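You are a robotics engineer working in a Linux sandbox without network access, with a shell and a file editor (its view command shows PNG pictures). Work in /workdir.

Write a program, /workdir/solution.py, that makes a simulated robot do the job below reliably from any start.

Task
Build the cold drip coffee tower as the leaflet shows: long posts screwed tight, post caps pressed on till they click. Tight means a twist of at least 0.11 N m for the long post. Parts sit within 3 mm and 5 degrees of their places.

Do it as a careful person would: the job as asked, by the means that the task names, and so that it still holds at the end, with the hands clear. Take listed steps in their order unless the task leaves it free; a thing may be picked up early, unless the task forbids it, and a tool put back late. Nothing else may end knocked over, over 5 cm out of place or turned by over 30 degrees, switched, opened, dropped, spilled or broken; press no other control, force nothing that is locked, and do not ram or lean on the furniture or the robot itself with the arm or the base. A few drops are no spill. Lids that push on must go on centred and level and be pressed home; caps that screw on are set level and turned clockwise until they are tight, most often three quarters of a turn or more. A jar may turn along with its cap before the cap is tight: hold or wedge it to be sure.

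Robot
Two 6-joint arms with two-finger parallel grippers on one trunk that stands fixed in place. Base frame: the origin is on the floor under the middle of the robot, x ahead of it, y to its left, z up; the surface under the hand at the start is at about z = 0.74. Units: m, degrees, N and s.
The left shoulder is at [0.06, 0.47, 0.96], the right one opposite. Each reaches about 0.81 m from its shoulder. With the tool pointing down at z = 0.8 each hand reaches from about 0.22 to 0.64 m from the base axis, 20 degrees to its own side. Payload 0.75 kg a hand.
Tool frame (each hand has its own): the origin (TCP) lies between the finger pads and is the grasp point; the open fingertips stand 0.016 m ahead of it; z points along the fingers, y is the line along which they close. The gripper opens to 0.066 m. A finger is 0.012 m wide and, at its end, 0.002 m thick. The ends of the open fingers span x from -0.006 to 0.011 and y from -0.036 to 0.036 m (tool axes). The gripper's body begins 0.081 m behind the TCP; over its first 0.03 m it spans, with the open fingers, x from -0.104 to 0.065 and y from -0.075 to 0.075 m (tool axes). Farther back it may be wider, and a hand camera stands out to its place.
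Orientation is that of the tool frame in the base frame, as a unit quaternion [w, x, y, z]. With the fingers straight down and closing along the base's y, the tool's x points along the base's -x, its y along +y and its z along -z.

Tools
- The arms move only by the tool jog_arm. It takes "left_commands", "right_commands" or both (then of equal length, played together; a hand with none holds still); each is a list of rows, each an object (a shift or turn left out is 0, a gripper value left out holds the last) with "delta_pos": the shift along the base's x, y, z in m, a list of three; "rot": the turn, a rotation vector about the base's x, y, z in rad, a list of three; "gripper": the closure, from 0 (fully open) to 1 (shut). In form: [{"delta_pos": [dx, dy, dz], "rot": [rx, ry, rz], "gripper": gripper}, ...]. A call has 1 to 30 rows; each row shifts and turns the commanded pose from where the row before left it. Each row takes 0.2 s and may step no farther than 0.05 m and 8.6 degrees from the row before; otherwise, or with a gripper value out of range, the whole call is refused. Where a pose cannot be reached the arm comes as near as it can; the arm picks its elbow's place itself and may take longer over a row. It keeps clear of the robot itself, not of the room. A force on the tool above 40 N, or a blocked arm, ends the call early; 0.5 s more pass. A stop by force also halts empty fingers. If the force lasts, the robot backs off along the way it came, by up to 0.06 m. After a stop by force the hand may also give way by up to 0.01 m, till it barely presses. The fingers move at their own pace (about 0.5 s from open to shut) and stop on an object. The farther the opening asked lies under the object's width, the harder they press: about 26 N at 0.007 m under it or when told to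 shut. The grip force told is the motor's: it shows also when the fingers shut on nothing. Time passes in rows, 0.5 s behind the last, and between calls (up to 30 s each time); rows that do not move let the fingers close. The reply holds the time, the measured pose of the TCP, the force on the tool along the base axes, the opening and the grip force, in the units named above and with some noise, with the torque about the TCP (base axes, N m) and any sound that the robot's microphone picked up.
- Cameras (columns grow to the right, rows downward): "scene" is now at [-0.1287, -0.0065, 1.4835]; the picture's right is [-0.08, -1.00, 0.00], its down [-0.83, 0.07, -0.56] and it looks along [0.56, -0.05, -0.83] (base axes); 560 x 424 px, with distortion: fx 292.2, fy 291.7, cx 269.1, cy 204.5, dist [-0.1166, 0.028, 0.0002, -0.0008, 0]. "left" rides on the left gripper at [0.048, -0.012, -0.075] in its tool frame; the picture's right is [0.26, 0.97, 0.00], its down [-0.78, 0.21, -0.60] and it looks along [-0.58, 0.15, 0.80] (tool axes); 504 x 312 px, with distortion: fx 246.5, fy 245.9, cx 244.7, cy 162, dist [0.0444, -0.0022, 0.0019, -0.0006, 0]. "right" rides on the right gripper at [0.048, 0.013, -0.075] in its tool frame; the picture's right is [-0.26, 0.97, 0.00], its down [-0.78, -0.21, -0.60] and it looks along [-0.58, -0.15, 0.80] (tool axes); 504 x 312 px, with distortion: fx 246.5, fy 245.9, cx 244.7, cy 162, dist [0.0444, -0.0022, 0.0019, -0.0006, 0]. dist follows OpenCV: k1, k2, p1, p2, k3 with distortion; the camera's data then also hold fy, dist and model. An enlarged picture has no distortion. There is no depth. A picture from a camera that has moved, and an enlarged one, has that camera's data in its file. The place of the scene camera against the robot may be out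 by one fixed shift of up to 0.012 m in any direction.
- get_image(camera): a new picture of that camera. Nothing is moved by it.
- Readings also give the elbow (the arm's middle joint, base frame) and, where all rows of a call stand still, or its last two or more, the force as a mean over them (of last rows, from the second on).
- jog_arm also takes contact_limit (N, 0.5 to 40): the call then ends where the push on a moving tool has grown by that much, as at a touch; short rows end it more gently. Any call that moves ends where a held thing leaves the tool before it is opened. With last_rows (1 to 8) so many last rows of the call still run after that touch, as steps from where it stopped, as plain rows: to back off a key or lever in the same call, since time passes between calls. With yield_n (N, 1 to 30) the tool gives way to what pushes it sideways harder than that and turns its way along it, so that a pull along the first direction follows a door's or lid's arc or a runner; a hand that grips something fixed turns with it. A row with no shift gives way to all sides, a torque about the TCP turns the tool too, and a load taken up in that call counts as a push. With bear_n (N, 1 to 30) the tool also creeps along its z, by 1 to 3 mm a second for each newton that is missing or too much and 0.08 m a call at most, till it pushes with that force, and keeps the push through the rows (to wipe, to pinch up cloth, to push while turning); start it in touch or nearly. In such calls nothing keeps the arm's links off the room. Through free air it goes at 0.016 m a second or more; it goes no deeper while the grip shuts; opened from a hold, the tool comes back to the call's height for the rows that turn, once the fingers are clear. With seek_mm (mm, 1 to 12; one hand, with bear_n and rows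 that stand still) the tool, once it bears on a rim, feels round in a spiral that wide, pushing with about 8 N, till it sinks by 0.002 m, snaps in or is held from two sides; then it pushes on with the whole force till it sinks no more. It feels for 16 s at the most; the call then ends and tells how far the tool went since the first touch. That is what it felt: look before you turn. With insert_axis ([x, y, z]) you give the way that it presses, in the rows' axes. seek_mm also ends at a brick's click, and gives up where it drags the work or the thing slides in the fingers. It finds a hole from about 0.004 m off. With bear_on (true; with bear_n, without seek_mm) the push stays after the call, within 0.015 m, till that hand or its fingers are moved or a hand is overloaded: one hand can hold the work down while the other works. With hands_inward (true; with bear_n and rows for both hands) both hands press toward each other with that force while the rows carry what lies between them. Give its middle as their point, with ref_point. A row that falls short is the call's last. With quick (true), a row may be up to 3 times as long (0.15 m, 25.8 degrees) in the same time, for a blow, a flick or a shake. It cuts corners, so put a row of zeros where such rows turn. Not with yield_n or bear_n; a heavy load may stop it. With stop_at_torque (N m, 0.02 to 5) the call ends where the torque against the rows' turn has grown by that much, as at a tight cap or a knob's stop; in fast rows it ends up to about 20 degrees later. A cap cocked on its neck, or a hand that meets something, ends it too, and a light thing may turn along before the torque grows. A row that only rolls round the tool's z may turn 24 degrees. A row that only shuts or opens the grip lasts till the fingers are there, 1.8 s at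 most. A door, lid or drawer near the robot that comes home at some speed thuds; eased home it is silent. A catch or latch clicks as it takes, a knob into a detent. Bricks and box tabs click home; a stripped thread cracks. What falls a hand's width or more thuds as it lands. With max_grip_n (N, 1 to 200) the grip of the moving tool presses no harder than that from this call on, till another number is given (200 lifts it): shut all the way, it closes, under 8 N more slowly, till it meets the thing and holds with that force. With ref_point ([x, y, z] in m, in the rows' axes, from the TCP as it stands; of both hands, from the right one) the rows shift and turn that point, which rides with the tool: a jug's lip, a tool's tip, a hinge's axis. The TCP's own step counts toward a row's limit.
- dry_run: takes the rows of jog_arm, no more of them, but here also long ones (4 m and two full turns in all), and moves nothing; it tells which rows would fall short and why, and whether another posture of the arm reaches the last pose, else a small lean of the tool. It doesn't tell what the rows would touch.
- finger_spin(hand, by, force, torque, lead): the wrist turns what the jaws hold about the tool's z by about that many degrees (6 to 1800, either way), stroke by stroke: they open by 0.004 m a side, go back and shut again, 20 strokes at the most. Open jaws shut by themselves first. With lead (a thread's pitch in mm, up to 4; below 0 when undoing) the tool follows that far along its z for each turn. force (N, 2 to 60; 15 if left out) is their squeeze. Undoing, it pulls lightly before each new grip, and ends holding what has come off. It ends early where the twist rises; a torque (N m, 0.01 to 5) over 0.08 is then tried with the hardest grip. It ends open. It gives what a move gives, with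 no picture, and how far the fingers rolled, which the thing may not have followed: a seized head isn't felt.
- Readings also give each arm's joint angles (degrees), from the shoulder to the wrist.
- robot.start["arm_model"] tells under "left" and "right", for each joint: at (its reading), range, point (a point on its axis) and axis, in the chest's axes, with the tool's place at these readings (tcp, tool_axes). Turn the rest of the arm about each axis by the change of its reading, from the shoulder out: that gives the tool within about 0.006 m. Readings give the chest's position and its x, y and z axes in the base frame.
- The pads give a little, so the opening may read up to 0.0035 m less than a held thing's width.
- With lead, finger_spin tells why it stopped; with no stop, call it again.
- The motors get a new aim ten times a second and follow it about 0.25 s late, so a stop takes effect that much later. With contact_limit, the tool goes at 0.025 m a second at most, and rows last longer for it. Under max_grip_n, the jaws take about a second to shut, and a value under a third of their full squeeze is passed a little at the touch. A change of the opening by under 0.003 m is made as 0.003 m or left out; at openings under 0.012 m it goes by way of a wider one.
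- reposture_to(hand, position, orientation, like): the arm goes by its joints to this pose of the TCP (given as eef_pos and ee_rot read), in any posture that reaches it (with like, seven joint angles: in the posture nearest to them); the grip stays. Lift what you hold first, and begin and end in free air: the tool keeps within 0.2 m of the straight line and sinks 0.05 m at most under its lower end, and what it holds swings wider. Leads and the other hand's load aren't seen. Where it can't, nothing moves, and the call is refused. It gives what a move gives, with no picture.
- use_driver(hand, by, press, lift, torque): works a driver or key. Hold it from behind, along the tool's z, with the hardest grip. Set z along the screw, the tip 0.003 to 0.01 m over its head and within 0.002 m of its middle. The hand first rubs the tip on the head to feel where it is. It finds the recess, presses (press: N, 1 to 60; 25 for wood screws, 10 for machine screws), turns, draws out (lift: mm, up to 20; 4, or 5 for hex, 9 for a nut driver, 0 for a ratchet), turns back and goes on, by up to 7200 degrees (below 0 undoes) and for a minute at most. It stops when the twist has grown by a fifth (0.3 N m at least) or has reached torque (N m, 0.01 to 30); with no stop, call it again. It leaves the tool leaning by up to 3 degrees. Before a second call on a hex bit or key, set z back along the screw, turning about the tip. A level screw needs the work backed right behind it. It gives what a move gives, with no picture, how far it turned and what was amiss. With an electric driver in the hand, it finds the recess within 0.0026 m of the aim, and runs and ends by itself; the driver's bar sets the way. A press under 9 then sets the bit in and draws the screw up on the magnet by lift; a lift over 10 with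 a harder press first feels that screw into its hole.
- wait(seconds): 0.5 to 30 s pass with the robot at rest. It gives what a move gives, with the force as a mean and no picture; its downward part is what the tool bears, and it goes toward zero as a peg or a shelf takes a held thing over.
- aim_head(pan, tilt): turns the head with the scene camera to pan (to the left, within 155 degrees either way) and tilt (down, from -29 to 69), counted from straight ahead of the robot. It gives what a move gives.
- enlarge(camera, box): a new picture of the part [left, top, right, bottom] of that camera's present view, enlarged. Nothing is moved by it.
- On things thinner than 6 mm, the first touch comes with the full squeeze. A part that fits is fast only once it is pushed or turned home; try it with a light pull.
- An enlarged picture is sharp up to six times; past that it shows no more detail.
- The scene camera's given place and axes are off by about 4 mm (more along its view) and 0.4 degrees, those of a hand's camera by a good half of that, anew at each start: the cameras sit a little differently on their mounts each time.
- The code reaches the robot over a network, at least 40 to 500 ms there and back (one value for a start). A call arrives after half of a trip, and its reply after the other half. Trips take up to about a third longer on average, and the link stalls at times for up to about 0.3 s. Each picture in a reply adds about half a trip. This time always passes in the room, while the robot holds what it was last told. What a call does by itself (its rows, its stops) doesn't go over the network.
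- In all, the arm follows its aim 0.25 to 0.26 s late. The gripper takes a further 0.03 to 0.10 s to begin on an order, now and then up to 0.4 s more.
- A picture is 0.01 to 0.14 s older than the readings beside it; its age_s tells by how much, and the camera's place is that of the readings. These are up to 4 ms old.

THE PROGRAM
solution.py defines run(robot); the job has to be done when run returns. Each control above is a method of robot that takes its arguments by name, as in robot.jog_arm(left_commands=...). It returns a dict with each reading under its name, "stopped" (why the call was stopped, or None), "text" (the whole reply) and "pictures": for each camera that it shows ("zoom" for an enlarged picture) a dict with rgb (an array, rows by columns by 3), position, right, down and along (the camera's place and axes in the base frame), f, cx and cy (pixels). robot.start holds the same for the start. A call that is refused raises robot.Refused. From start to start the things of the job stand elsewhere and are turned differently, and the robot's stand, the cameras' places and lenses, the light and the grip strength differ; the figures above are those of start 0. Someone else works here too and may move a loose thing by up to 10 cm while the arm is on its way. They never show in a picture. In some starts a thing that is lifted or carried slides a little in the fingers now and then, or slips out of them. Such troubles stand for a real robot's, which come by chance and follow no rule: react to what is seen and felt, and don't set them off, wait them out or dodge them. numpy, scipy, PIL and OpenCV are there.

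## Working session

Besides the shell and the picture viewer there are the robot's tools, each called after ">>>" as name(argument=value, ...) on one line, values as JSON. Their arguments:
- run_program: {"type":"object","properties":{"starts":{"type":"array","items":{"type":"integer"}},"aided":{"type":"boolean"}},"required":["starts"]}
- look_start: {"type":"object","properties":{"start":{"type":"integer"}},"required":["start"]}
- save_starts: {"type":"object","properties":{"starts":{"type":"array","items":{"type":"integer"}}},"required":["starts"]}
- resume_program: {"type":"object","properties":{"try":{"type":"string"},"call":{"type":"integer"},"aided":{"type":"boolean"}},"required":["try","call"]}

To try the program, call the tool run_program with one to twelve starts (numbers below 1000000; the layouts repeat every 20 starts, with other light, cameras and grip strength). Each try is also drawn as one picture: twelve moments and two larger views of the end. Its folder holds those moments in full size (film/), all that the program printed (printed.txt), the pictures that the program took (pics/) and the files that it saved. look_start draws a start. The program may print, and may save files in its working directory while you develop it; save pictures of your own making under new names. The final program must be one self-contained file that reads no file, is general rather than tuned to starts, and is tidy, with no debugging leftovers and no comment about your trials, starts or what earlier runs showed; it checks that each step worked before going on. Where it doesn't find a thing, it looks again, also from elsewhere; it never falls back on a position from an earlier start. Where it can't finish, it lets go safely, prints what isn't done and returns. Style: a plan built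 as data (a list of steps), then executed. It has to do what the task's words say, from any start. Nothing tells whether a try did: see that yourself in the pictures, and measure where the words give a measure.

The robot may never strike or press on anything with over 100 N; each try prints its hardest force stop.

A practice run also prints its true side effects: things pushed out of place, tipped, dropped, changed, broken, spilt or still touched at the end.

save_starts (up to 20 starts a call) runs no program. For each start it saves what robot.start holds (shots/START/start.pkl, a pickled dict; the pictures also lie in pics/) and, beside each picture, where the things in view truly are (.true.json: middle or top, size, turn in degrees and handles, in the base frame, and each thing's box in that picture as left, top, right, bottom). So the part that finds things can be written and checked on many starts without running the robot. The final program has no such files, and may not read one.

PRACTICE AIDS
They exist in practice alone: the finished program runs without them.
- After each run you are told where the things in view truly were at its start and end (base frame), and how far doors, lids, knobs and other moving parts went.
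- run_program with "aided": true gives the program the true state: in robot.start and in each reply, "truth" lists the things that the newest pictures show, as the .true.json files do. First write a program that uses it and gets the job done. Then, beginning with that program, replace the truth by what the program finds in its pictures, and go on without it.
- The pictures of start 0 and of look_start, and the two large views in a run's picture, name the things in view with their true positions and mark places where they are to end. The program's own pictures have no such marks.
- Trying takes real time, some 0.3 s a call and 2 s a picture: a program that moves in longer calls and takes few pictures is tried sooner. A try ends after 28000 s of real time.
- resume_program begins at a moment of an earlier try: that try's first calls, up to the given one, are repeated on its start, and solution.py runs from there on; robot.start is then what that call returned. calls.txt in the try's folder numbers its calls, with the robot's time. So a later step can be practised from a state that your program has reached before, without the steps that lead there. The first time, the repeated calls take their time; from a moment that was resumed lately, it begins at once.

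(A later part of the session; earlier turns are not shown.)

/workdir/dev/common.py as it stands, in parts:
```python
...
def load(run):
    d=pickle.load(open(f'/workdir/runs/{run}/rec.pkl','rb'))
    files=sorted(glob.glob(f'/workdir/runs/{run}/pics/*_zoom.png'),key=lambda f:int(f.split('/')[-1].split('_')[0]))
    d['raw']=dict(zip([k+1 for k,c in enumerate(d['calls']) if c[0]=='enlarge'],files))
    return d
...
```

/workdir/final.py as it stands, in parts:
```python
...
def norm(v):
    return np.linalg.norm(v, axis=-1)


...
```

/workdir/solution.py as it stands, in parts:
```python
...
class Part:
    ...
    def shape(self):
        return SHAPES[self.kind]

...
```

>>> run_program(starts=[140,160,142,143,147,152,155,156,158,159])

```text
start 140: the program ran to its end; ended at 1114 s after 897 calls; force stops 0; side effects: none; picture: runs/030_start140/film.png
truly, at the start (base frame, m): drip tower base middle [0.418, -0.008, 0.765], turned -91.0 degrees; small carafe middle [0.274, 0.172, 0.781], turned -13.0 degrees; short post middle [0.465, -0.179, 0.794], turned -91.0 degrees; tower shelf middle [0.406, 0.37, 0.753], turned 125.0 degrees; short post middle [0.464, -0.239, 0.794], turned -91.0 degrees; tower shelf middle [0.332, -0.369, 0.754], turned -39.0 degrees; filter cup middle [0.372, 0.233, 0.776], turned -91.0 degrees; stem filter middle [0.255, 0.281, 0.779], turned 75.0 degrees; water cup middle [0.39, -0.161, 0.784], turned -20.0 degrees; wooden lid middle [0.329, -0.251, 0.762], turned -91.0 degrees; long post middle [0.471, 0.161, 0.806], turned -91.0 degrees; post cap middle [0.506, -0.016, 0.757], turned 38.0 degrees; long post middle [0.472, 0.221, 0.806], turned -91.0 degrees; post cap middle [0.289, 0.1, 0.757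], turned -165.0 degrees; grey drying mat middle [0.373, -0.007, 0.749], turned -91.0 degrees; coffee tower leaflet middle [0.634, 0.022, 0.873], turned -90.0 degrees
truly, at the end (base frame, m): drip tower base middle [0.414, -0.009, 0.765], turned -92.0 degrees; small carafe middle [0.414, -0.01, 0.798], turned 26.0 degrees; short post middle [0.411, -0.079, 0.918], turned -109.0 degrees; tower shelf middle [0.413, -0.01, 0.948], turned -92.0 degrees; short post middle [0.417, 0.061, 0.918], turned -110.0 degrees; tower shelf middle [0.414, -0.009, 0.866], turned 88.0 degrees; filter cup middle [0.415, -0.008, 0.88], turned 172.0 degrees; stem filter middle [0.416, -0.007, 0.887], turned -60.0 degrees; water cup middle [0.413, -0.01, 0.97], turned -98.0 degrees; wooden lid middle [0.413, -0.011, 1.013], turned -138.0 degrees; long post middle [0.417, 0.061, 0.829], turned -94.0 degrees; post cap middle [0.417, 0.061, 0.964], turned 161.0 degrees; long post middle [0.411, -0.079, 0.829], turned -154.0 degrees; post cap middle [0.411, -0.079, 0.964], turned 162.0 degrees
put on: stem filter: the stem filter is not where it was
The tower is built.

start 160: the program ran to its end; ended at 1211 s after 868 calls; force stops 0; side effects: none; picture: runs/030_start160/film.png
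truly, at the start (base frame, m): drip tower base middle [0.418, -0.008, 0.765], turned -91.0 degrees; small carafe middle [0.274, 0.172, 0.781], turned -13.0 degrees; short post middle [0.465, -0.179, 0.794], turned -91.0 degrees; tower shelf middle [0.406, 0.37, 0.753], turned 125.0 degrees; short post middle [0.464, -0.239, 0.794], turned -91.0 degrees; tower shelf middle [0.333, -0.369, 0.754], turned -39.0 degrees; filter cup middle [0.372, 0.233, 0.776], turned -91.0 degrees; stem filter middle [0.255, 0.281, 0.779], turned 75.0 degrees; water cup middle [0.39, -0.161, 0.784], turned -20.0 degrees; wooden lid middle [0.329, -0.251, 0.762], turned -91.0 degrees; long post middle [0.471, 0.161, 0.806], turned -91.0 degrees; post cap middle [0.506, -0.016, 0.757], turned 38.0 degrees; long post middle [0.472, 0.221, 0.806], turned -91.0 degrees; post cap middle [0.289, 0.101, 0.757], turned -165.0 degrees; grey drying mat middle [0.373, -0.007, 0.749], turned -91.0 degrees; coffee tower leaflet middle [0.634, 0.022, 0.873], turned -90.0 degrees
truly, at the end (base frame, m): drip tower base middle [0.409, -0.009, 0.765], turned -90.0 degrees; small carafe middle [0.41, -0.011, 0.798], turned 31.0 degrees; short post middle [0.409, -0.079, 0.918], turned -91.0 degrees; tower shelf middle [0.409, -0.009, 0.948], turned -91.0 degrees; short post middle [0.41, 0.061, 0.918], turned -108.0 degrees; tower shelf middle [0.409, -0.009, 0.866], turned 90.0 degrees; filter cup middle [0.409, -0.008, 0.88], turned -91.0 degrees; water cup middle [0.409, -0.007, 0.97], turned -102.0 degrees; wooden lid middle [0.41, -0.007, 1.013], turned -137.0 degrees; long post middle [0.41, 0.061, 0.829], turned -78.0 degrees; post cap middle [0.41, 0.061, 0.964], turned -9.0 degrees;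 long post middle [0.409, -0.079, 0.829], turned -153.0 degrees; post cap middle [0.409, -0.079, 0.964], turned 164.0 degrees
The tower is built.

start 142: the program ran to its end; ended at 1425 s after 905 calls; force stops 0; side effects: none; picture: runs/030_start142/film.png
truly, at the start (base frame, m): drip tower base middle [0.464, 0.016, 0.765], turned -89.0 degrees; small carafe middle [0.3, 0.027, 0.781], turned -81.0 degrees; short post middle [0.518, -0.153, 0.794], turned -89.0 degrees; tower shelf middle [0.361, 0.392, 0.753], turned -137.0 degrees; short post middle [0.52, -0.213, 0.794], turned -89.0 degrees; tower shelf middle [0.493, -0.328, 0.754], turned -68.0 degrees; filter cup middle [0.429, 0.178, 0.776], turned -175.0 degrees; stem filter middle [0.605, 0.348, 0.752], turned 98.0 degrees; water cup middle [0.338, -0.061, 0.784], turned 97.0 degrees; wooden lid middle [0.437, -0.16, 0.762], turned -29.0 degrees; long post middle [0.51, 0.187, 0.806], turned -89.0 degrees; post cap middle [0.371, -0.158, 0.757], turned -48.0 degrees; long post middle [0.508, 0.247, 0.806], turned -89.0 degrees; post cap middle [0.466, 0.251, 0.757], turned 18.0 degrees; grey drying mat middle [0.419, 0.015, 0.749], turned -89.0 degrees
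truly, at the end (base frame, m): drip tower base middle [0.457, 0.011, 0.765], turned -92.0 degrees; small carafe middle [0.457, 0.011, 0.798], turned -71.0 degrees; short post middle [0.46, 0.081, 0.918], turned 177.0 degrees; tower shelf middle [0.457, 0.01, 0.866], turned -92.0 degrees; short post middle [0.455, -0.059, 0.918], turned -77.0 degrees; tower shelf middle [0.457, 0.01, 0.948], turned 88.0 degrees; filter cup middle [0.456, 0.01, 0.88], turned -173.0 degrees; stem filter middle [0.455, 0.009, 0.887], turned -179.0 degrees; water cup middle [0.458, 0.01, 0.97], turned 95.0 degrees; wooden lid middle [0.457, 0.009, 1.013], turned -62.0 degrees; long post middle [0.46, 0.081, 0.829], turned -119.0 degrees; post cap middle [0.455, -0.059, 0.964], turned -22.0 degrees; long post middle [0.454, -0.059, 0.829], turned -60.0 degrees; post cap middle [0.46, 0.081, 0.964], turned 0.0 degrees
The tower is built.

start 143: the program ran to its end; ended at 1246 s after 864 calls; force stops 0; side effects: none; picture: runs/030_start143/film.png
truly, at the start (base frame, m): drip tower base middle [0.477, -0.146, 0.765], turned 89.0 degrees; small carafe middle [0.322, -0.022, 0.781], turned 34.0 degrees; short post middle [0.52, -0.31, 0.794], turned -90.0 degrees; tower shelf middle [0.423, 0.236, 0.753], turned -166.0 degrees; short post middle [0.52, -0.37, 0.794], turned -90.0 degrees; tower shelf middle [0.475, -0.519, 0.753], turned 144.0 degrees; filter cup middle [0.463, 0.071, 0.776], turned -109.0 degrees; stem filter middle [0.291, 0.047, 0.779], turned 90.0 degrees; water cup middle [0.366, -0.137, 0.784], turned 44.0 degrees; wooden lid middle [0.457, -0.383, 0.762], turned -164.0 degrees; long post middle [0.52, 0.03, 0.806], turned -90.0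 degrees; post cap middle [0.364, 0.06, 0.757], turned -137.0 degrees; long post middle [0.52, 0.09, 0.806], turned -90.0 degrees; post cap middle [0.308, -0.447, 0.757], turned -37.0 degrees; grey drying mat middle [0.425, -0.14, 0.749], turned -90.0 degrees; coffee tower leaflet middle [0.69, -0.129, 0.873], turned -89.0 degrees
truly, at the end (base frame, m): drip tower base middle [0.473, -0.148, 0.765], turned 90.0 degrees; small carafe middle [0.473, -0.147, 0.798], turned 20.0 degrees; short post middle [0.473, -0.217, 0.918], turned -46.0 degrees; tower shelf middle [0.474, -0.147, 0.948], turned 90.0 degrees; short post middle [0.473, -0.077, 0.918], turned -79.0 degrees; tower shelf middle [0.472, -0.147, 0.866], turned -90.0 degrees; filter cup middle [0.472, -0.148, 0.88], turned -139.0 degrees; stem filter middle [0.471, -0.149, 0.887], turned 45.0 degrees; water cup middle [0.474, -0.147, 0.97], turned 89.0 degrees; wooden lid middle [0.473, -0.147, 1.013], turned -119.0 degrees; long post middle [0.473, -0.078, 0.829], turned -46.0 degrees; post cap middle [0.473, -0.077, 0.964], turned -165.0 degrees; long post middle [0.472, -0.218, 0.829], turned 14.0 degrees; post cap middle [0.473, -0.217, 0.964], turned -19.0 degrees
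The tower is built.

start 147: the program ran to its end; ended at 1490 s after 1079 calls; force stops 0; side effects: none; picture: runs/030_start147/film.png
truly, at the start (base frame, m): drip tower base middle [0.504, -0.121, 0.765], turned 87.0 degrees; small carafe middle [0.374, -0.133, 0.781], turned -3.0 degrees; short post middle [0.571, -0.267, 0.794], turned -91.0 degrees; tower shelf middle [0.572, 0.284, 0.752], turned -178.0 degrees; short post middle [0.57, -0.327, 0.794], turned -91.0 degrees; tower shelf middle [0.539, -0.469, 0.754], turned 21.0 degrees; filter cup middle [0.514, 0.144, 0.776], turned 115.0 degrees; stem filter middle [0.422, 0.138, 0.779], turned 94.0 degrees; water cup middle [0.353, -0.408, 0.784], turned 92.0 degrees; wooden lid middle [0.462, -0.353, 0.762], turned -3.0 degrees; long post middle [0.578, 0.072, 0.806], turned -91.0 degrees; post cap middle [0.406, 0.057, 0.757], turned 103.0 degrees; long post middle [0.58, 0.132, 0.806], turned -91.0 degrees; post cap middle [0.344, -0.05, 0.757], turned 60.0 degrees; grey drying mat middle [0.48, -0.095, 0.749], turned -91.0 degrees
truly, at the end (base frame, m): drip tower base middle [0.475, -0.141, 0.765], turned 95.0 degrees; small carafe middle [0.474, -0.141, 0.798], turned 2.0 degrees; short post middle [0.469, -0.071, 0.918], turned -42.0 degrees; tower shelf middle [0.476, -0.142, 0.948], turned 95.0 degrees; short post middle [0.482, -0.211, 0.918], turned -101.0 degrees; tower shelf middle [0.475, -0.141, 0.866], turned 95.0 degrees; filter cup middle [0.474, -0.141, 0.88], turned 65.0 degrees; stem filter middle [0.474, -0.142, 0.887], turned 98.0 degrees; water cup middle [0.475, -0.142, 0.97], turned 67.0 degrees; wooden lid middle [0.475, -0.142, 1.013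], turned -13.0 degrees; long post middle [0.469, -0.071, 0.829], turned -132.0 degrees; post cap middle [0.469, -0.071, 0.964], turned 93.0 degrees; long post middle [0.482, -0.211, 0.829], turned -146.0 degrees; post cap middle [0.482, -0.211, 0.964], turned 5.0 degrees
The tower is built.

start 152: the program ran to its end; ended at 1675 s after 1102 calls; force stops 0; side effects: none; picture: runs/030_start152/film.png
truly, at the start (base frame, m): drip tower base middle [0.459, -0.106, 0.765], turned -91.0 degrees; small carafe middle [0.372, 0.055, 0.781], turned 149.0 degrees; short post middle [0.507, -0.277, 0.794], turned -91.0 degrees; tower shelf middle [0.512, 0.248, 0.754], turned 167.0 degrees; short post middle [0.506, -0.337, 0.794], turned -91.0 degrees; tower shelf middle [0.511, -0.441, 0.754], turned -17.0 degrees; filter cup middle [0.327, 0.227, 0.776], turned -66.0 degrees; stem filter middle [0.299, 0.15, 0.779], turned -91.0 degrees; water cup middle [0.413, -0.264, 0.784], turned 120.0 degrees; wooden lid middle [0.3, -0.219, 0.762], turned -110.0 degrees; long post middle [0.511, 0.063, 0.806], turned -91.0 degrees; post cap middle [0.465, 0.162, 0.757], turned -122.0 degrees; long post middle [0.512, 0.123, 0.806], turned -91.0 degrees; post cap middle [0.576, -0.263, 0.751], turned -72.0 degrees; grey drying mat middle [0.414, -0.106, 0.749], turned -91.0 degrees; coffee tower leaflet middle [0.693, -0.084, 0.873], turned -93.0 degrees
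truly, at the end (base frame, m): drip tower base middle [0.444, -0.118, 0.765], turned -85.0 degrees; small carafe middle [0.444, -0.117, 0.798], turned 139.0 degrees; short post middle [0.45, -0.187, 0.918], turned -115.0 degrees; tower shelf middle [0.445, -0.118, 0.948], turned 95.0 degrees; short post middle [0.437, -0.048, 0.918], turned -71.0 degrees; tower shelf middle [0.444, -0.118, 0.866], turned 95.0 degrees; filter cup middle [0.445, -0.119, 0.88], turned 17.0 degrees; stem filter middle [0.445, -0.119, 0.887], turned -34.0 degrees; water cup middle [0.445, -0.119, 0.97], turned 140.0 degrees; wooden lid middle [0.446, -0.118, 1.013], turned -179.0 degrees; long post middle [0.45, -0.188, 0.829], turned 3.0 degrees; post cap middle [0.437, -0.048, 0.964], turned 169.0 degrees; long post middle [0.437, -0.048, 0.829], turned -101.0 degrees; post cap middle [0.45, -0.187, 0.964], turned 17.0 degrees
put on: stem filter: the right arm was stopped: stopped in row 7 (right hand): the held thing left the tool; the commanded pose is now the measured one
put on: upper shelf: the right arm was stopped: stopped in row 4 (right hand): the held thing left the tool; the commanded pose is now the measured one
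The tower is built.

start 155: the program ran to its end; ended at 1061 s after 860 calls; force stops 0; side effects: none; picture: runs/030_start155/film.png
truly, at the start (base frame, m): drip tower base middle [0.422, -0.043, 0.765], turned -89.0 degrees; small carafe middle [0.268, 0.085, 0.781], turned 141.0 degrees; short post middle [0.475, -0.212, 0.794], turned -89.0 degrees; tower shelf middle [0.365, 0.335, 0.753], turned 89.0 degrees; short post middle [0.476, -0.272, 0.794], turned -89.0 degrees; tower shelf middle [0.449, -0.418, 0.753], turned -179.0 degrees; filter cup middle [0.565, 0.283, 0.765], turned -87.0 degrees; stem filter middle [0.41, 0.128, 0.779], turned 82.0 degrees; water cup middle [0.281, -0.22, 0.784], turned -77.0 degrees; wooden lid middle [0.394, -0.287, 0.762], turned -107.0 degrees; long post middle [0.469, 0.128, 0.806], turned -89.0 degrees; post cap middle [0.428, -0.203, 0.757], turned 37.0 degrees; long post middle [0.468, 0.188, 0.806], turned -89.0 degrees; post cap middle [0.321, -0.366, 0.757], turned 1.0 degrees; grey drying mat middle [0.377, -0.044, 0.749], turned -89.0 degrees; coffee tower leaflet middle [0.643, -0.015, 0.873], turned -90.0 degrees
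truly, at the end (base frame, m): drip tower base middle [0.415, -0.046, 0.765], turned -90.0 degrees; small carafe middle [0.415, -0.045, 0.798], turned 81.0 degrees; short post middle [0.415, -0.116, 0.918], turned -104.0 degrees; tower shelf middle [0.415, -0.045, 0.866], turned -90.0 degrees; short post middle [0.415, 0.025, 0.918], turned -89.0 degrees; tower shelf middle [0.415, -0.045, 0.948], turned -90.0 degrees; filter cup middle [0.416, -0.045, 0.88], turned -43.0 degrees; stem filter middle [0.417, -0.045, 0.887], turned -141.0 degrees; water cup middle [0.415, -0.045, 0.97], turned -121.0 degrees; wooden lid middle [0.415, -0.045, 1.013], turned -33.0 degrees; long post middle [0.415, -0.116, 0.829], turned -14.0 degrees; post cap middle [0.415, 0.025, 0.964], turned 7.0 degrees; long post middle [0.414, 0.024, 0.829], turned -103.0 degrees; post cap middle [0.415, -0.116, 0.964], turned 46.0 degrees
The tower is built.

start 156: the program ran to its end; ended at 1124 s after 902 calls; force stops 0; side effects: none; picture: runs/030_start156/film.png
truly, at the start (base frame, m): drip tower base middle [0.42, -0.044, 0.765], turned -91.0 degrees; small carafe middle [0.366, 0.139, 0.781], turned 128.0 degrees; short post middle [0.468, -0.215, 0.794], turned -91.0 degrees; tower shelf middle [0.403, 0.328, 0.754], turned 27.0 degrees; short post middle [0.467, -0.275, 0.794], turned -91.0 degrees; tower shelf middle [0.516, -0.357, 0.753], turned -3.0 degrees; filter cup middle [0.262, 0.313, 0.776], turned 172.0 degrees; stem filter middle [0.319, 0.054, 0.779], turned 162.0 degrees; water cup middle [0.26, -0.115, 0.784], turned -129.0 degrees; wooden lid middle [0.262, -0.256, 0.762], turned 28.0 degrees; long post middle [0.472, 0.125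, 0.806], turned -91.0 degrees; post cap middle [0.536, -0.087, 0.751], turned -172.0 degrees; long post middle [0.473, 0.185, 0.806], turned -91.0 degrees; post cap middle [0.501, -0.272, 0.757], turned 92.0 degrees; grey drying mat middle [0.375, -0.044, 0.749], turned -91.0 degrees; coffee tower leaflet middle [0.644, -0.058, 0.873], turned -90.0 degrees
truly, at the end (base frame, m): drip tower base middle [0.413, -0.038, 0.765], turned -88.0 degrees; small carafe middle [0.413, -0.039, 0.798], turned 130.0 degrees; short post middle [0.416, -0.108, 0.918], turned -74.0 degrees; tower shelf middle [0.414, -0.037, 0.948], turned 92.0 degrees; short post middle [0.411, 0.032, 0.918], turned -88.0 degrees; tower shelf middle [0.413, -0.037, 0.866], turned 92.0 degrees; filter cup middle [0.414, -0.038, 0.88], turned -140.0 degrees; stem filter middle [0.415, -0.037, 0.887], turned 151.0 degrees; water cup middle [0.414, -0.036, 0.97], turned 169.0 degrees; wooden lid middle [0.415, -0.036, 1.013], turned -45.0 degrees; long post middle [0.416, -0.108, 0.829], turned 1.0 degrees; post cap middle [0.416, -0.108, 0.964], turned 127.0 degrees; long post middle [0.411, 0.032, 0.829], turned -89.0 degrees; post cap middle [0.411, 0.032, 0.964], turned 169.0 degrees
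The tower is built.

start 158: the program ran to its end; ended at 1014 s after 844 calls; force stops 0; side effects: none; picture: runs/030_start158/film.png
truly, at the start (base frame, m): drip tower base middle [0.37, -0.09, 0.765], turned -90.0 degrees; small carafe middle [0.248, 0.034, 0.781], turned -86.0 degrees; short post middle [0.42, -0.26, 0.794], turned -90.0 degrees; tower shelf middle [0.301, 0.29, 0.753], turned -38.0 degrees; short post middle [0.42, -0.32, 0.794], turned -90.0 degrees; tower shelf middle [0.422, -0.453, 0.754], turned 173.0 degrees; filter cup middle [0.342, 0.154, 0.776], turned 59.0 degrees; stem filter middle [0.442, 0.255, 0.779], turned 92.0 degrees; water cup middle [0.219, -0.197, 0.784], turned -95.0 degrees; wooden lid middle [0.298, -0.337, 0.762], turned -177.0 degrees; long post middle [0.42, 0.08, 0.806], turned -90.0 degrees; post cap middle [0.46, -0.171, 0.757], turned -82.0 degrees; long post middle [0.42, 0.14, 0.806], turned -90.0 degrees; post cap middle [0.368, -0.288, 0.757], turned -57.0 degrees; grey drying mat middle [0.325, -0.09, 0.749], turned -90.0 degrees; coffee tower leaflet middle [0.597, -0.02, 0.873], turned -91.0 degrees
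truly, at the end (base frame, m): drip tower base middle [0.369, -0.091, 0.765], turned -90.0 degrees; small carafe middle [0.37, -0.091, 0.798], turned -41.0 degrees; short post middle [0.369, -0.021, 0.918], turned -63.0 degrees; tower shelf middle [0.37, -0.091, 0.948], turned 90.0 degrees; short post middle [0.369, -0.161, 0.918], turned -90.0 degrees; tower shelf middle [0.37, -0.091, 0.866], turned -90.0 degrees; filter cup middle [0.37, -0.09, 0.88], turned 73.0 degrees; stem filter middle [0.369, -0.089, 0.887], turned -118.0 degrees; water cup middle [0.369, -0.091, 0.97], turned 39.0 degrees; wooden lid middle [0.369, -0.091, 1.013], turned -177.0 degrees; long post middle [0.369, -0.161, 0.829], turned -101.0 degrees; post cap middle [0.369, -0.021, 0.964], turned -142.0 degrees; long post middle [0.369, -0.021, 0.829], turned -119.0 degrees; post cap middle [0.369, -0.161, 0.964], turned -73.0 degrees
The tower is built.

start 159: the program ran to its end; ended at 1131 s after 953 calls; force stops 0; side effects: none; picture: runs/030_start159/film.png
truly, at the start (base frame, m): drip tower base middle [0.375, 0.036, 0.765], turned -179.0 degrees; small carafe middle [0.309, 0.18, 0.781], turned -47.0 degrees; short post middle [0.501, -0.17, 0.794], turned -91.0 degrees; tower shelf middle [0.463, 0.359, 0.754], turned 22.0 degrees; short post middle [0.5, -0.23, 0.794], turned -91.0 degrees; tower shelf middle [0.376, -0.259, 0.754], turned 163.0 degrees; filter cup middle [0.41, 0.242, 0.776], turned -91.0 degrees; stem filter middle [0.323, 0.295, 0.779], turned -91.0 degrees; water cup middle [0.403, -0.167, 0.784], turned 99.0 degrees; wooden lid middle [0.533, -0.331, 0.762], turned 94.0 degrees; long post middle [0.509, 0.17, 0.806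], turned -91.0 degrees; post cap middle [0.472, 0.2, 0.757], turned 139.0 degrees; long post middle [0.51, 0.23, 0.806], turned -91.0 degrees; post cap middle [0.312, -0.096, 0.757], turned 66.0 degrees; grey drying mat middle [0.41, 0.002, 0.749], turned -91.0 degrees; coffee tower leaflet middle [0.697, -0.017, 0.873], turned -89.0 degrees
truly, at the end (base frame, m): drip tower base middle [0.366, 0.049, 0.765], turned -173.0 degrees; short post middle [0.297, 0.041, 0.918], turned -54.0 degrees; tower shelf middle [0.365, 0.05, 0.866], turned 7.0 degrees; tower shelf middle [0.366, 0.049, 0.948], turned 7.0 degrees; filter cup middle [0.365, 0.05, 0.88], turned -54.0 degrees; stem filter middle [0.364, 0.051, 0.887], turned -126.0 degrees; water cup middle [0.365, 0.049, 0.97], turned 61.0 degrees; wooden lid middle [0.365, 0.05, 1.013], turned 101.0 degrees; long post middle [0.296, 0.041, 0.829], turned -140.0 degrees; post cap middle [0.436, 0.058, 0.964], turned 120.0 degrees; long post middle [0.435, 0.058, 0.829], turned -99.0 degrees; post cap middle [0.297, 0.041, 0.964], turned 73.0 degrees
put on: second long post: the long post does not go into its place
The tower is built.
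```

```bash
cd /workdir && md5sum solution.py final.py && wc -l solution.py && cat /tmp/m.py; ls runs | tail -15; ls runs/030_start159 runs/030_start159/film
```

```text
23cb6239c8f43eac6ccc0e01f6031bee  solution.py
23cb6239c8f43eac6ccc0e01f6031bee  final.py
2387 solution.py
import cv2, glob, json, numpy as np
B={130:(.513,-.183),131:(.435,-.03),132:(.448,-.111),133:(.448,-.161),134:(.41,-.151),135:(.415,-.038),136:(.414,-.048),137:(.435,-.043),138:(.365,-.094),139:(.369,.04)}
tiles=[]
for s,(x,y) in B.items():
    fs=sorted(glob.glob(f'/workdir/runs/027_start{s}/pics/*_zoom.png'),key=lambda f:int(f.split('/')[-1].split('_')[0]))[-9:]
    F=1000; W,H=256,400; out=np.zeros((H,W,3),np.uint8); c0=None
    for f in fs:
        d=json.load(open(f[:-4]+'.json')); im=cv2.imread(f)
        if im.shape[1]!=560: continue
        R=np.array([d['right'],d['down'],d['along']]); p=R@(np.array([x,y,.87])-d['position'])
        c0=np.array([W/2,H/2])-F*p[:2]/p[2]; k=F/d['f']
        M=np.c_[np.eye(2)*k,c0-k*np.array([d['cx'],d['cy']])]
        m=cv2.warpAffine(np.ones(im.shape[:2],np.float32),M,(W,H))>.99; out[m]=cv2.warpAffine(im,M,(W,H))[m]
    cv2.putText(out,str(s),(4,18),0,.6,(0,255,255),2); tiles.append(out)
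cv2.imwrite('/workdir/pics/ends027.png',np.vstack([np.hstack(tiles[:5]),np.hstack(tiles[5:])]))
028_start126
028_start127
028_start128
028_start129
029_start120
030_start140
030_start142
030_start143
030_start147
030_start152
030_start155
030_start156
030_start158
030_start159
030_start160
runs/030_start159:
calls.txt
film
film.png
pics
printed.txt
solution.py

runs/030_start159/film:
00_0s.png
01_71s.png
02_103s.png
03_150s.png
04_215s.png
05_298s.png
06_370s.png
07_514s.png
08_704s.png
09_916s.png
10_1019s.png
11_1131s.png
```

```bash
cd /workdir && cat > /tmp/m2.py <<'EOF'
import cv2, glob, json, numpy as np
B={140:(.414,-.009),160:(.409,-.009),142:(.457,.011),143:(.473,-.148),147:(.475,-.141),152:(.444,-.118),155:(.415,-.046),156:(.413,-.038),158:(.369,-.091),159:(.366,.049)}
tiles=[]
for s,(x,y) in B.items():
    fs=sorted(glob.glob(f'/workdir/runs/030_start{s}/pics/*_zoom.png'),key=lambda f:int(f.split('/')[-1].split('_')[0]))[-9:]
    F=1000; W,H=256,400; out=np.zeros((H,W,3),np.uint8); c0=None
    for f in fs:
        d=json.load(open(f[:-4]+'.json')); im=cv2.imread(f)
        if im.shape[1]!=560: continue
        R=np.array([d['right'],d['down'],d['along']]); p=R@(np.array([x,y,.87])-d['position'])
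        c0=np.array([W/2,H/2])-F*p[:2]/p[2]; k=F/d['f']
        M=np.c_[np.eye(2)*k,c0-k*np.array([d['cx'],d['cy']])]
        m=cv2.warpAffine(np.ones(im.shape[:2],np.float32),M,(W,H))>.99; out[m]=cv2.warpAffine(im,M,(W,H))[m]
    cv2.putText(out,str(s),(4,18),0,.6,(0,255,255),2); tiles.append(out)
cv2.imwrite('/workdir/pics/ends030.png',np.vstack([np.hstack(tiles[:5]),np.hstack(tiles[5:])]))
EOF
python3 /tmp/m2.py; for s in 140 160 142 143 147 152 155 156 158 159; do echo "== $s"; cat runs/030_start$s/printed.txt | tail -8; md5sum runs/030_start$s/solution.py; done
```

```text
== 140
put on: stem filter: the stem filter is not where it was
The tower is built.
23cb6239c8f43eac6ccc0e01f6031bee  runs/030_start140/solution.py
== 160
The tower is built.
23cb6239c8f43eac6ccc0e01f6031bee  runs/030_start160/solution.py
== 142
The tower is built.
23cb6239c8f43eac6ccc0e01f6031bee  runs/030_start142/solution.py
== 143
The tower is built.
23cb6239c8f43eac6ccc0e01f6031bee  runs/030_start143/solution.py
== 147
The tower is built.
23cb6239c8f43eac6ccc0e01f6031bee  runs/030_start147/solution.py
== 152
put on: stem filter: the right arm was stopped: stopped in row 7 (right hand): the held thing left the tool; the commanded pose is now the measured one
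put on: upper shelf: the right arm was stopped: stopped in row 4 (right hand): the held thing left the tool; the commanded pose is now the measured one
The tower is built.
23cb6239c8f43eac6ccc0e01f6031bee  runs/030_start152/solution.py
== 155
The tower is built.
23cb6239c8f43eac6ccc0e01f6031bee  runs/030_start155/solution.py
== 156
The tower is built.
23cb6239c8f43eac6ccc0e01f6031bee  runs/030_start156/solution.py
== 158
The tower is built.
23cb6239c8f43eac6ccc0e01f6031bee  runs/030_start158/solution.py
== 159
put on: second long post: the long post does not go into its place
The tower is built.
23cb6239c8f43eac6ccc0e01f6031bee  runs/030_start159/solution.py
```

View /workdir/pics/ends030.png

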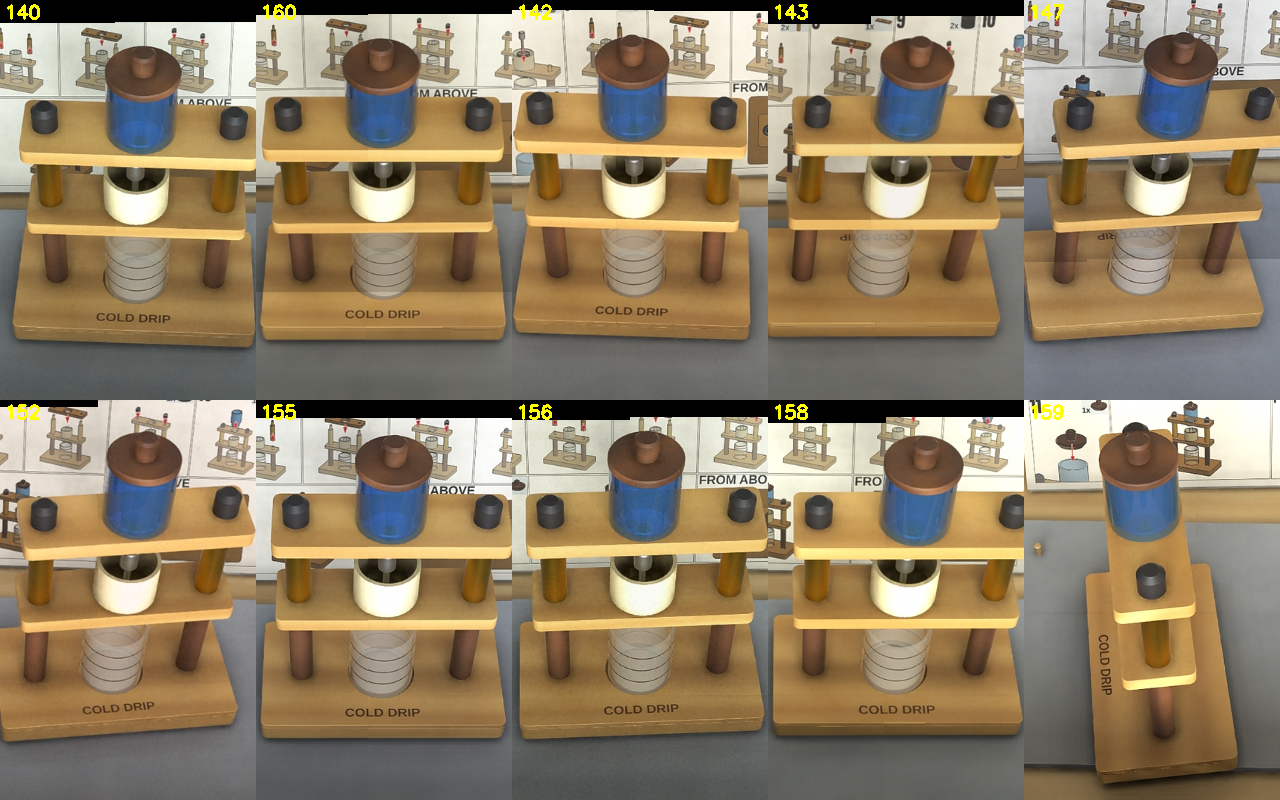

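View /workdir/runs/030_start159/film.png

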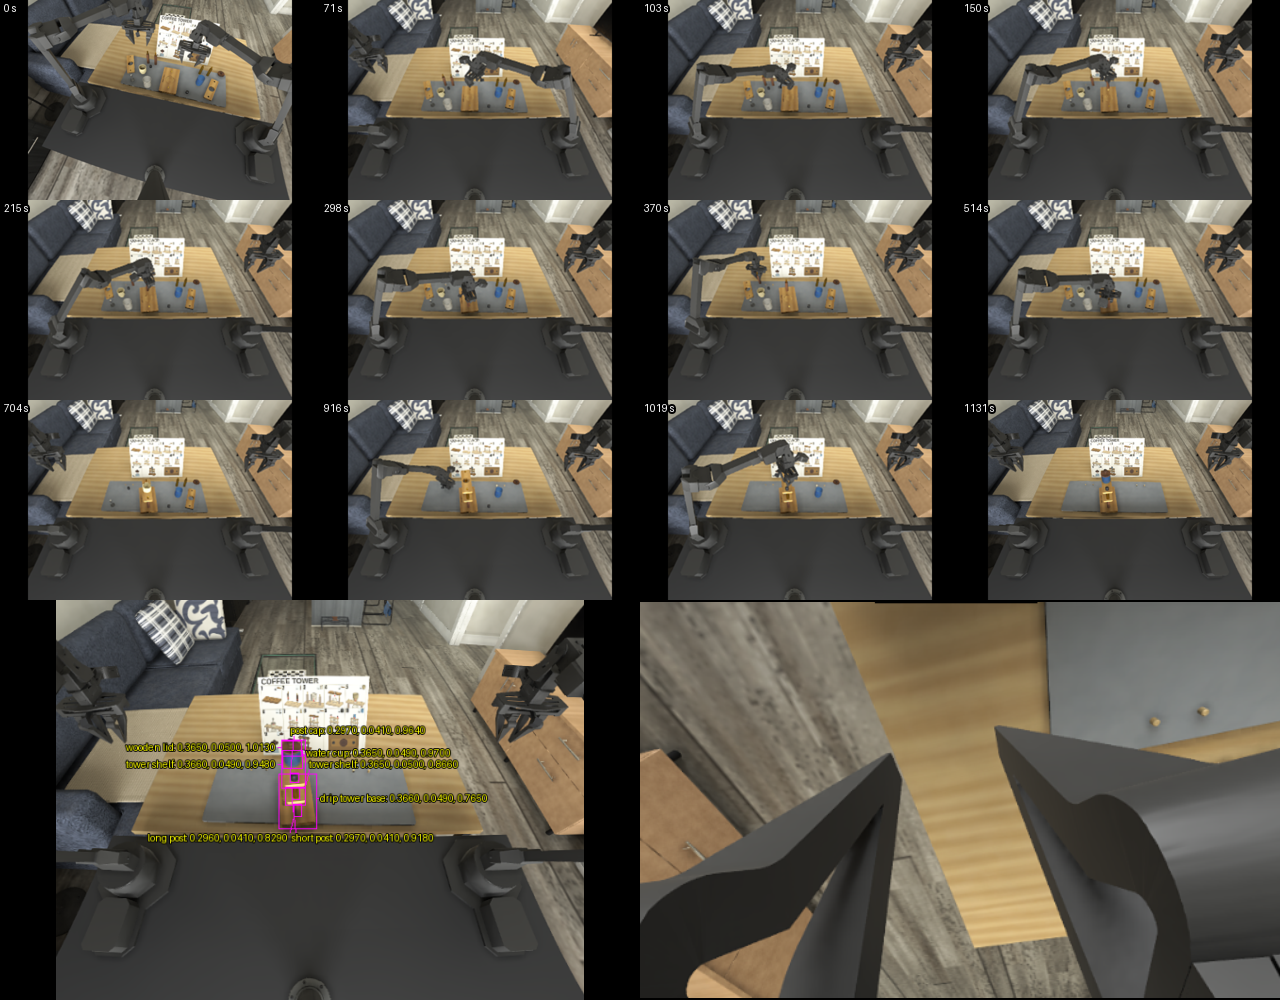

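```bash
cd /workdir && python3 - <<'EOF'
import glob, json, cv2, numpy as np
fs=sorted(glob.glob('runs/030_start159/pics/*.png'),key=lambda f:int(f.split('/')[-1].split('_')[0]))
T=np.array([.366,.049,.83]); c=[]
n=int(fs[-1].split('/')[-1].split('_')[0])
for f in fs:
    k=int(f.split('/')[-1].split('_')[0])
    if k<0.72*n: continue
    d=json.load(open(f[:-4]+'.json')); p=np.array(d['position'])
    if p[2]>1.4: continue
    im=cv2.imread(f); R=np.array([d['right'],d['down'],d['along']]); q=R@(T-p)
    if q[2]<=0: continue
    u=d['f']*q[0]/q[2]+d['cx']; v=d['f']*q[1]/q[2]+d['cy']
    if 0<u<im.shape[1] and 0<v<im.shape[0]:
        c.append((abs(p[1]-T[1])/np.linalg.norm(p-T),f,k))
c.sort(reverse=True)
sel=[]
for s,f,k in c:
    if all(abs(k-j)>3 for _,_,j in sel): sel.append((s,f,k))
    if len(sel)==6: break
print(n,sel)
t=[]
for s,f,k in sel:
    im=cv2.resize(cv2.imread(f),(504,312)); cv2.putText(im,f.split('/')[-1],(4,18),0,.6,(0,255,255),2); t.append(im)
while len(t)<6: t.append(np.zeros((312,504,3),np.uint8))
cv2.imwrite('pics/side159.png',np.vstack([np.hstack(t[:3]),np.hstack(t[3:])]))
EOF
```

```text
1006 [(np.float64(0.992405571967076), 'runs/030_start159/pics/926_zoom.png', 926), (np.float64(0.9919523732260662), 'runs/030_start159/pics/922_zoom.png', 922), (np.float64(0.9762880928239939), 'runs/030_start159/pics/930_zoom.png', 930), (np.float64(0.2676263755907138), 'runs/030_start159/pics/725_zoom.png', 725), (np.float64(0.25544177555511827), 'runs/030_start159/pics/883_zoom.png', 883), (np.float64(0.23942021060462967), 'runs/030_start159/pics/888_zoom.png', 888)]
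```

View /workdir/pics/side159.png

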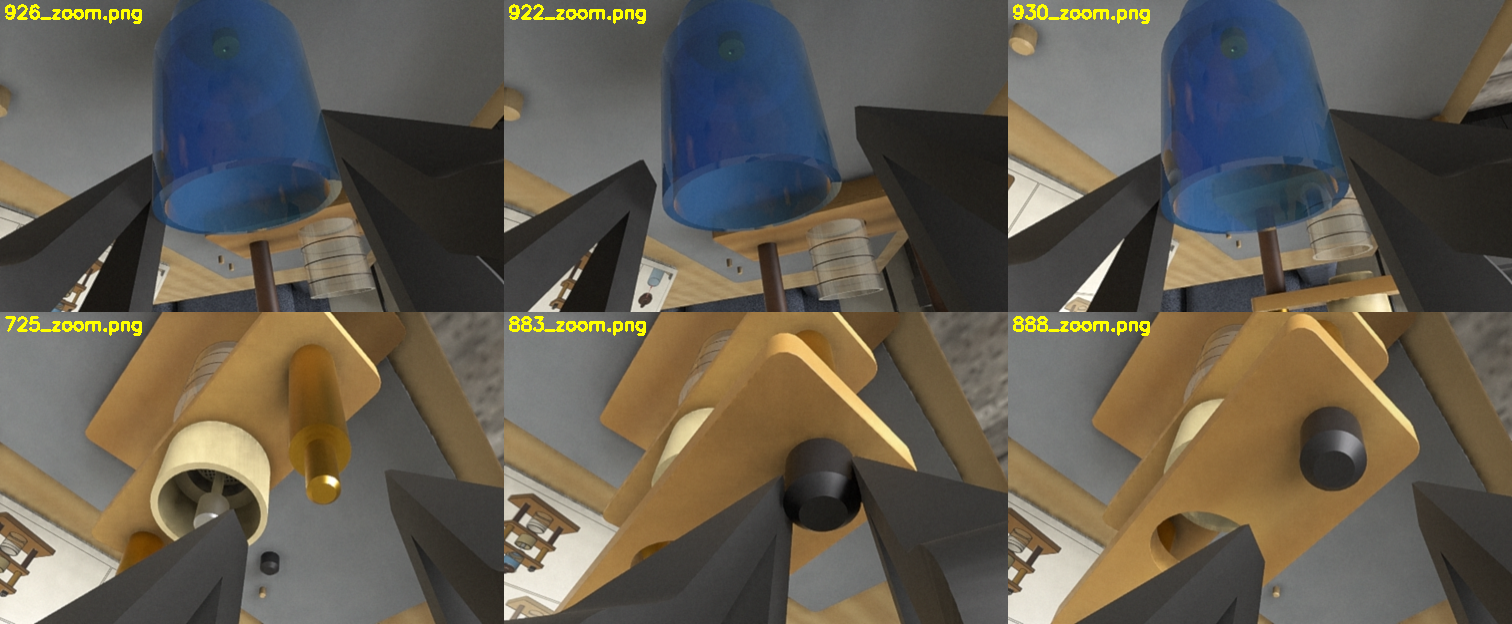

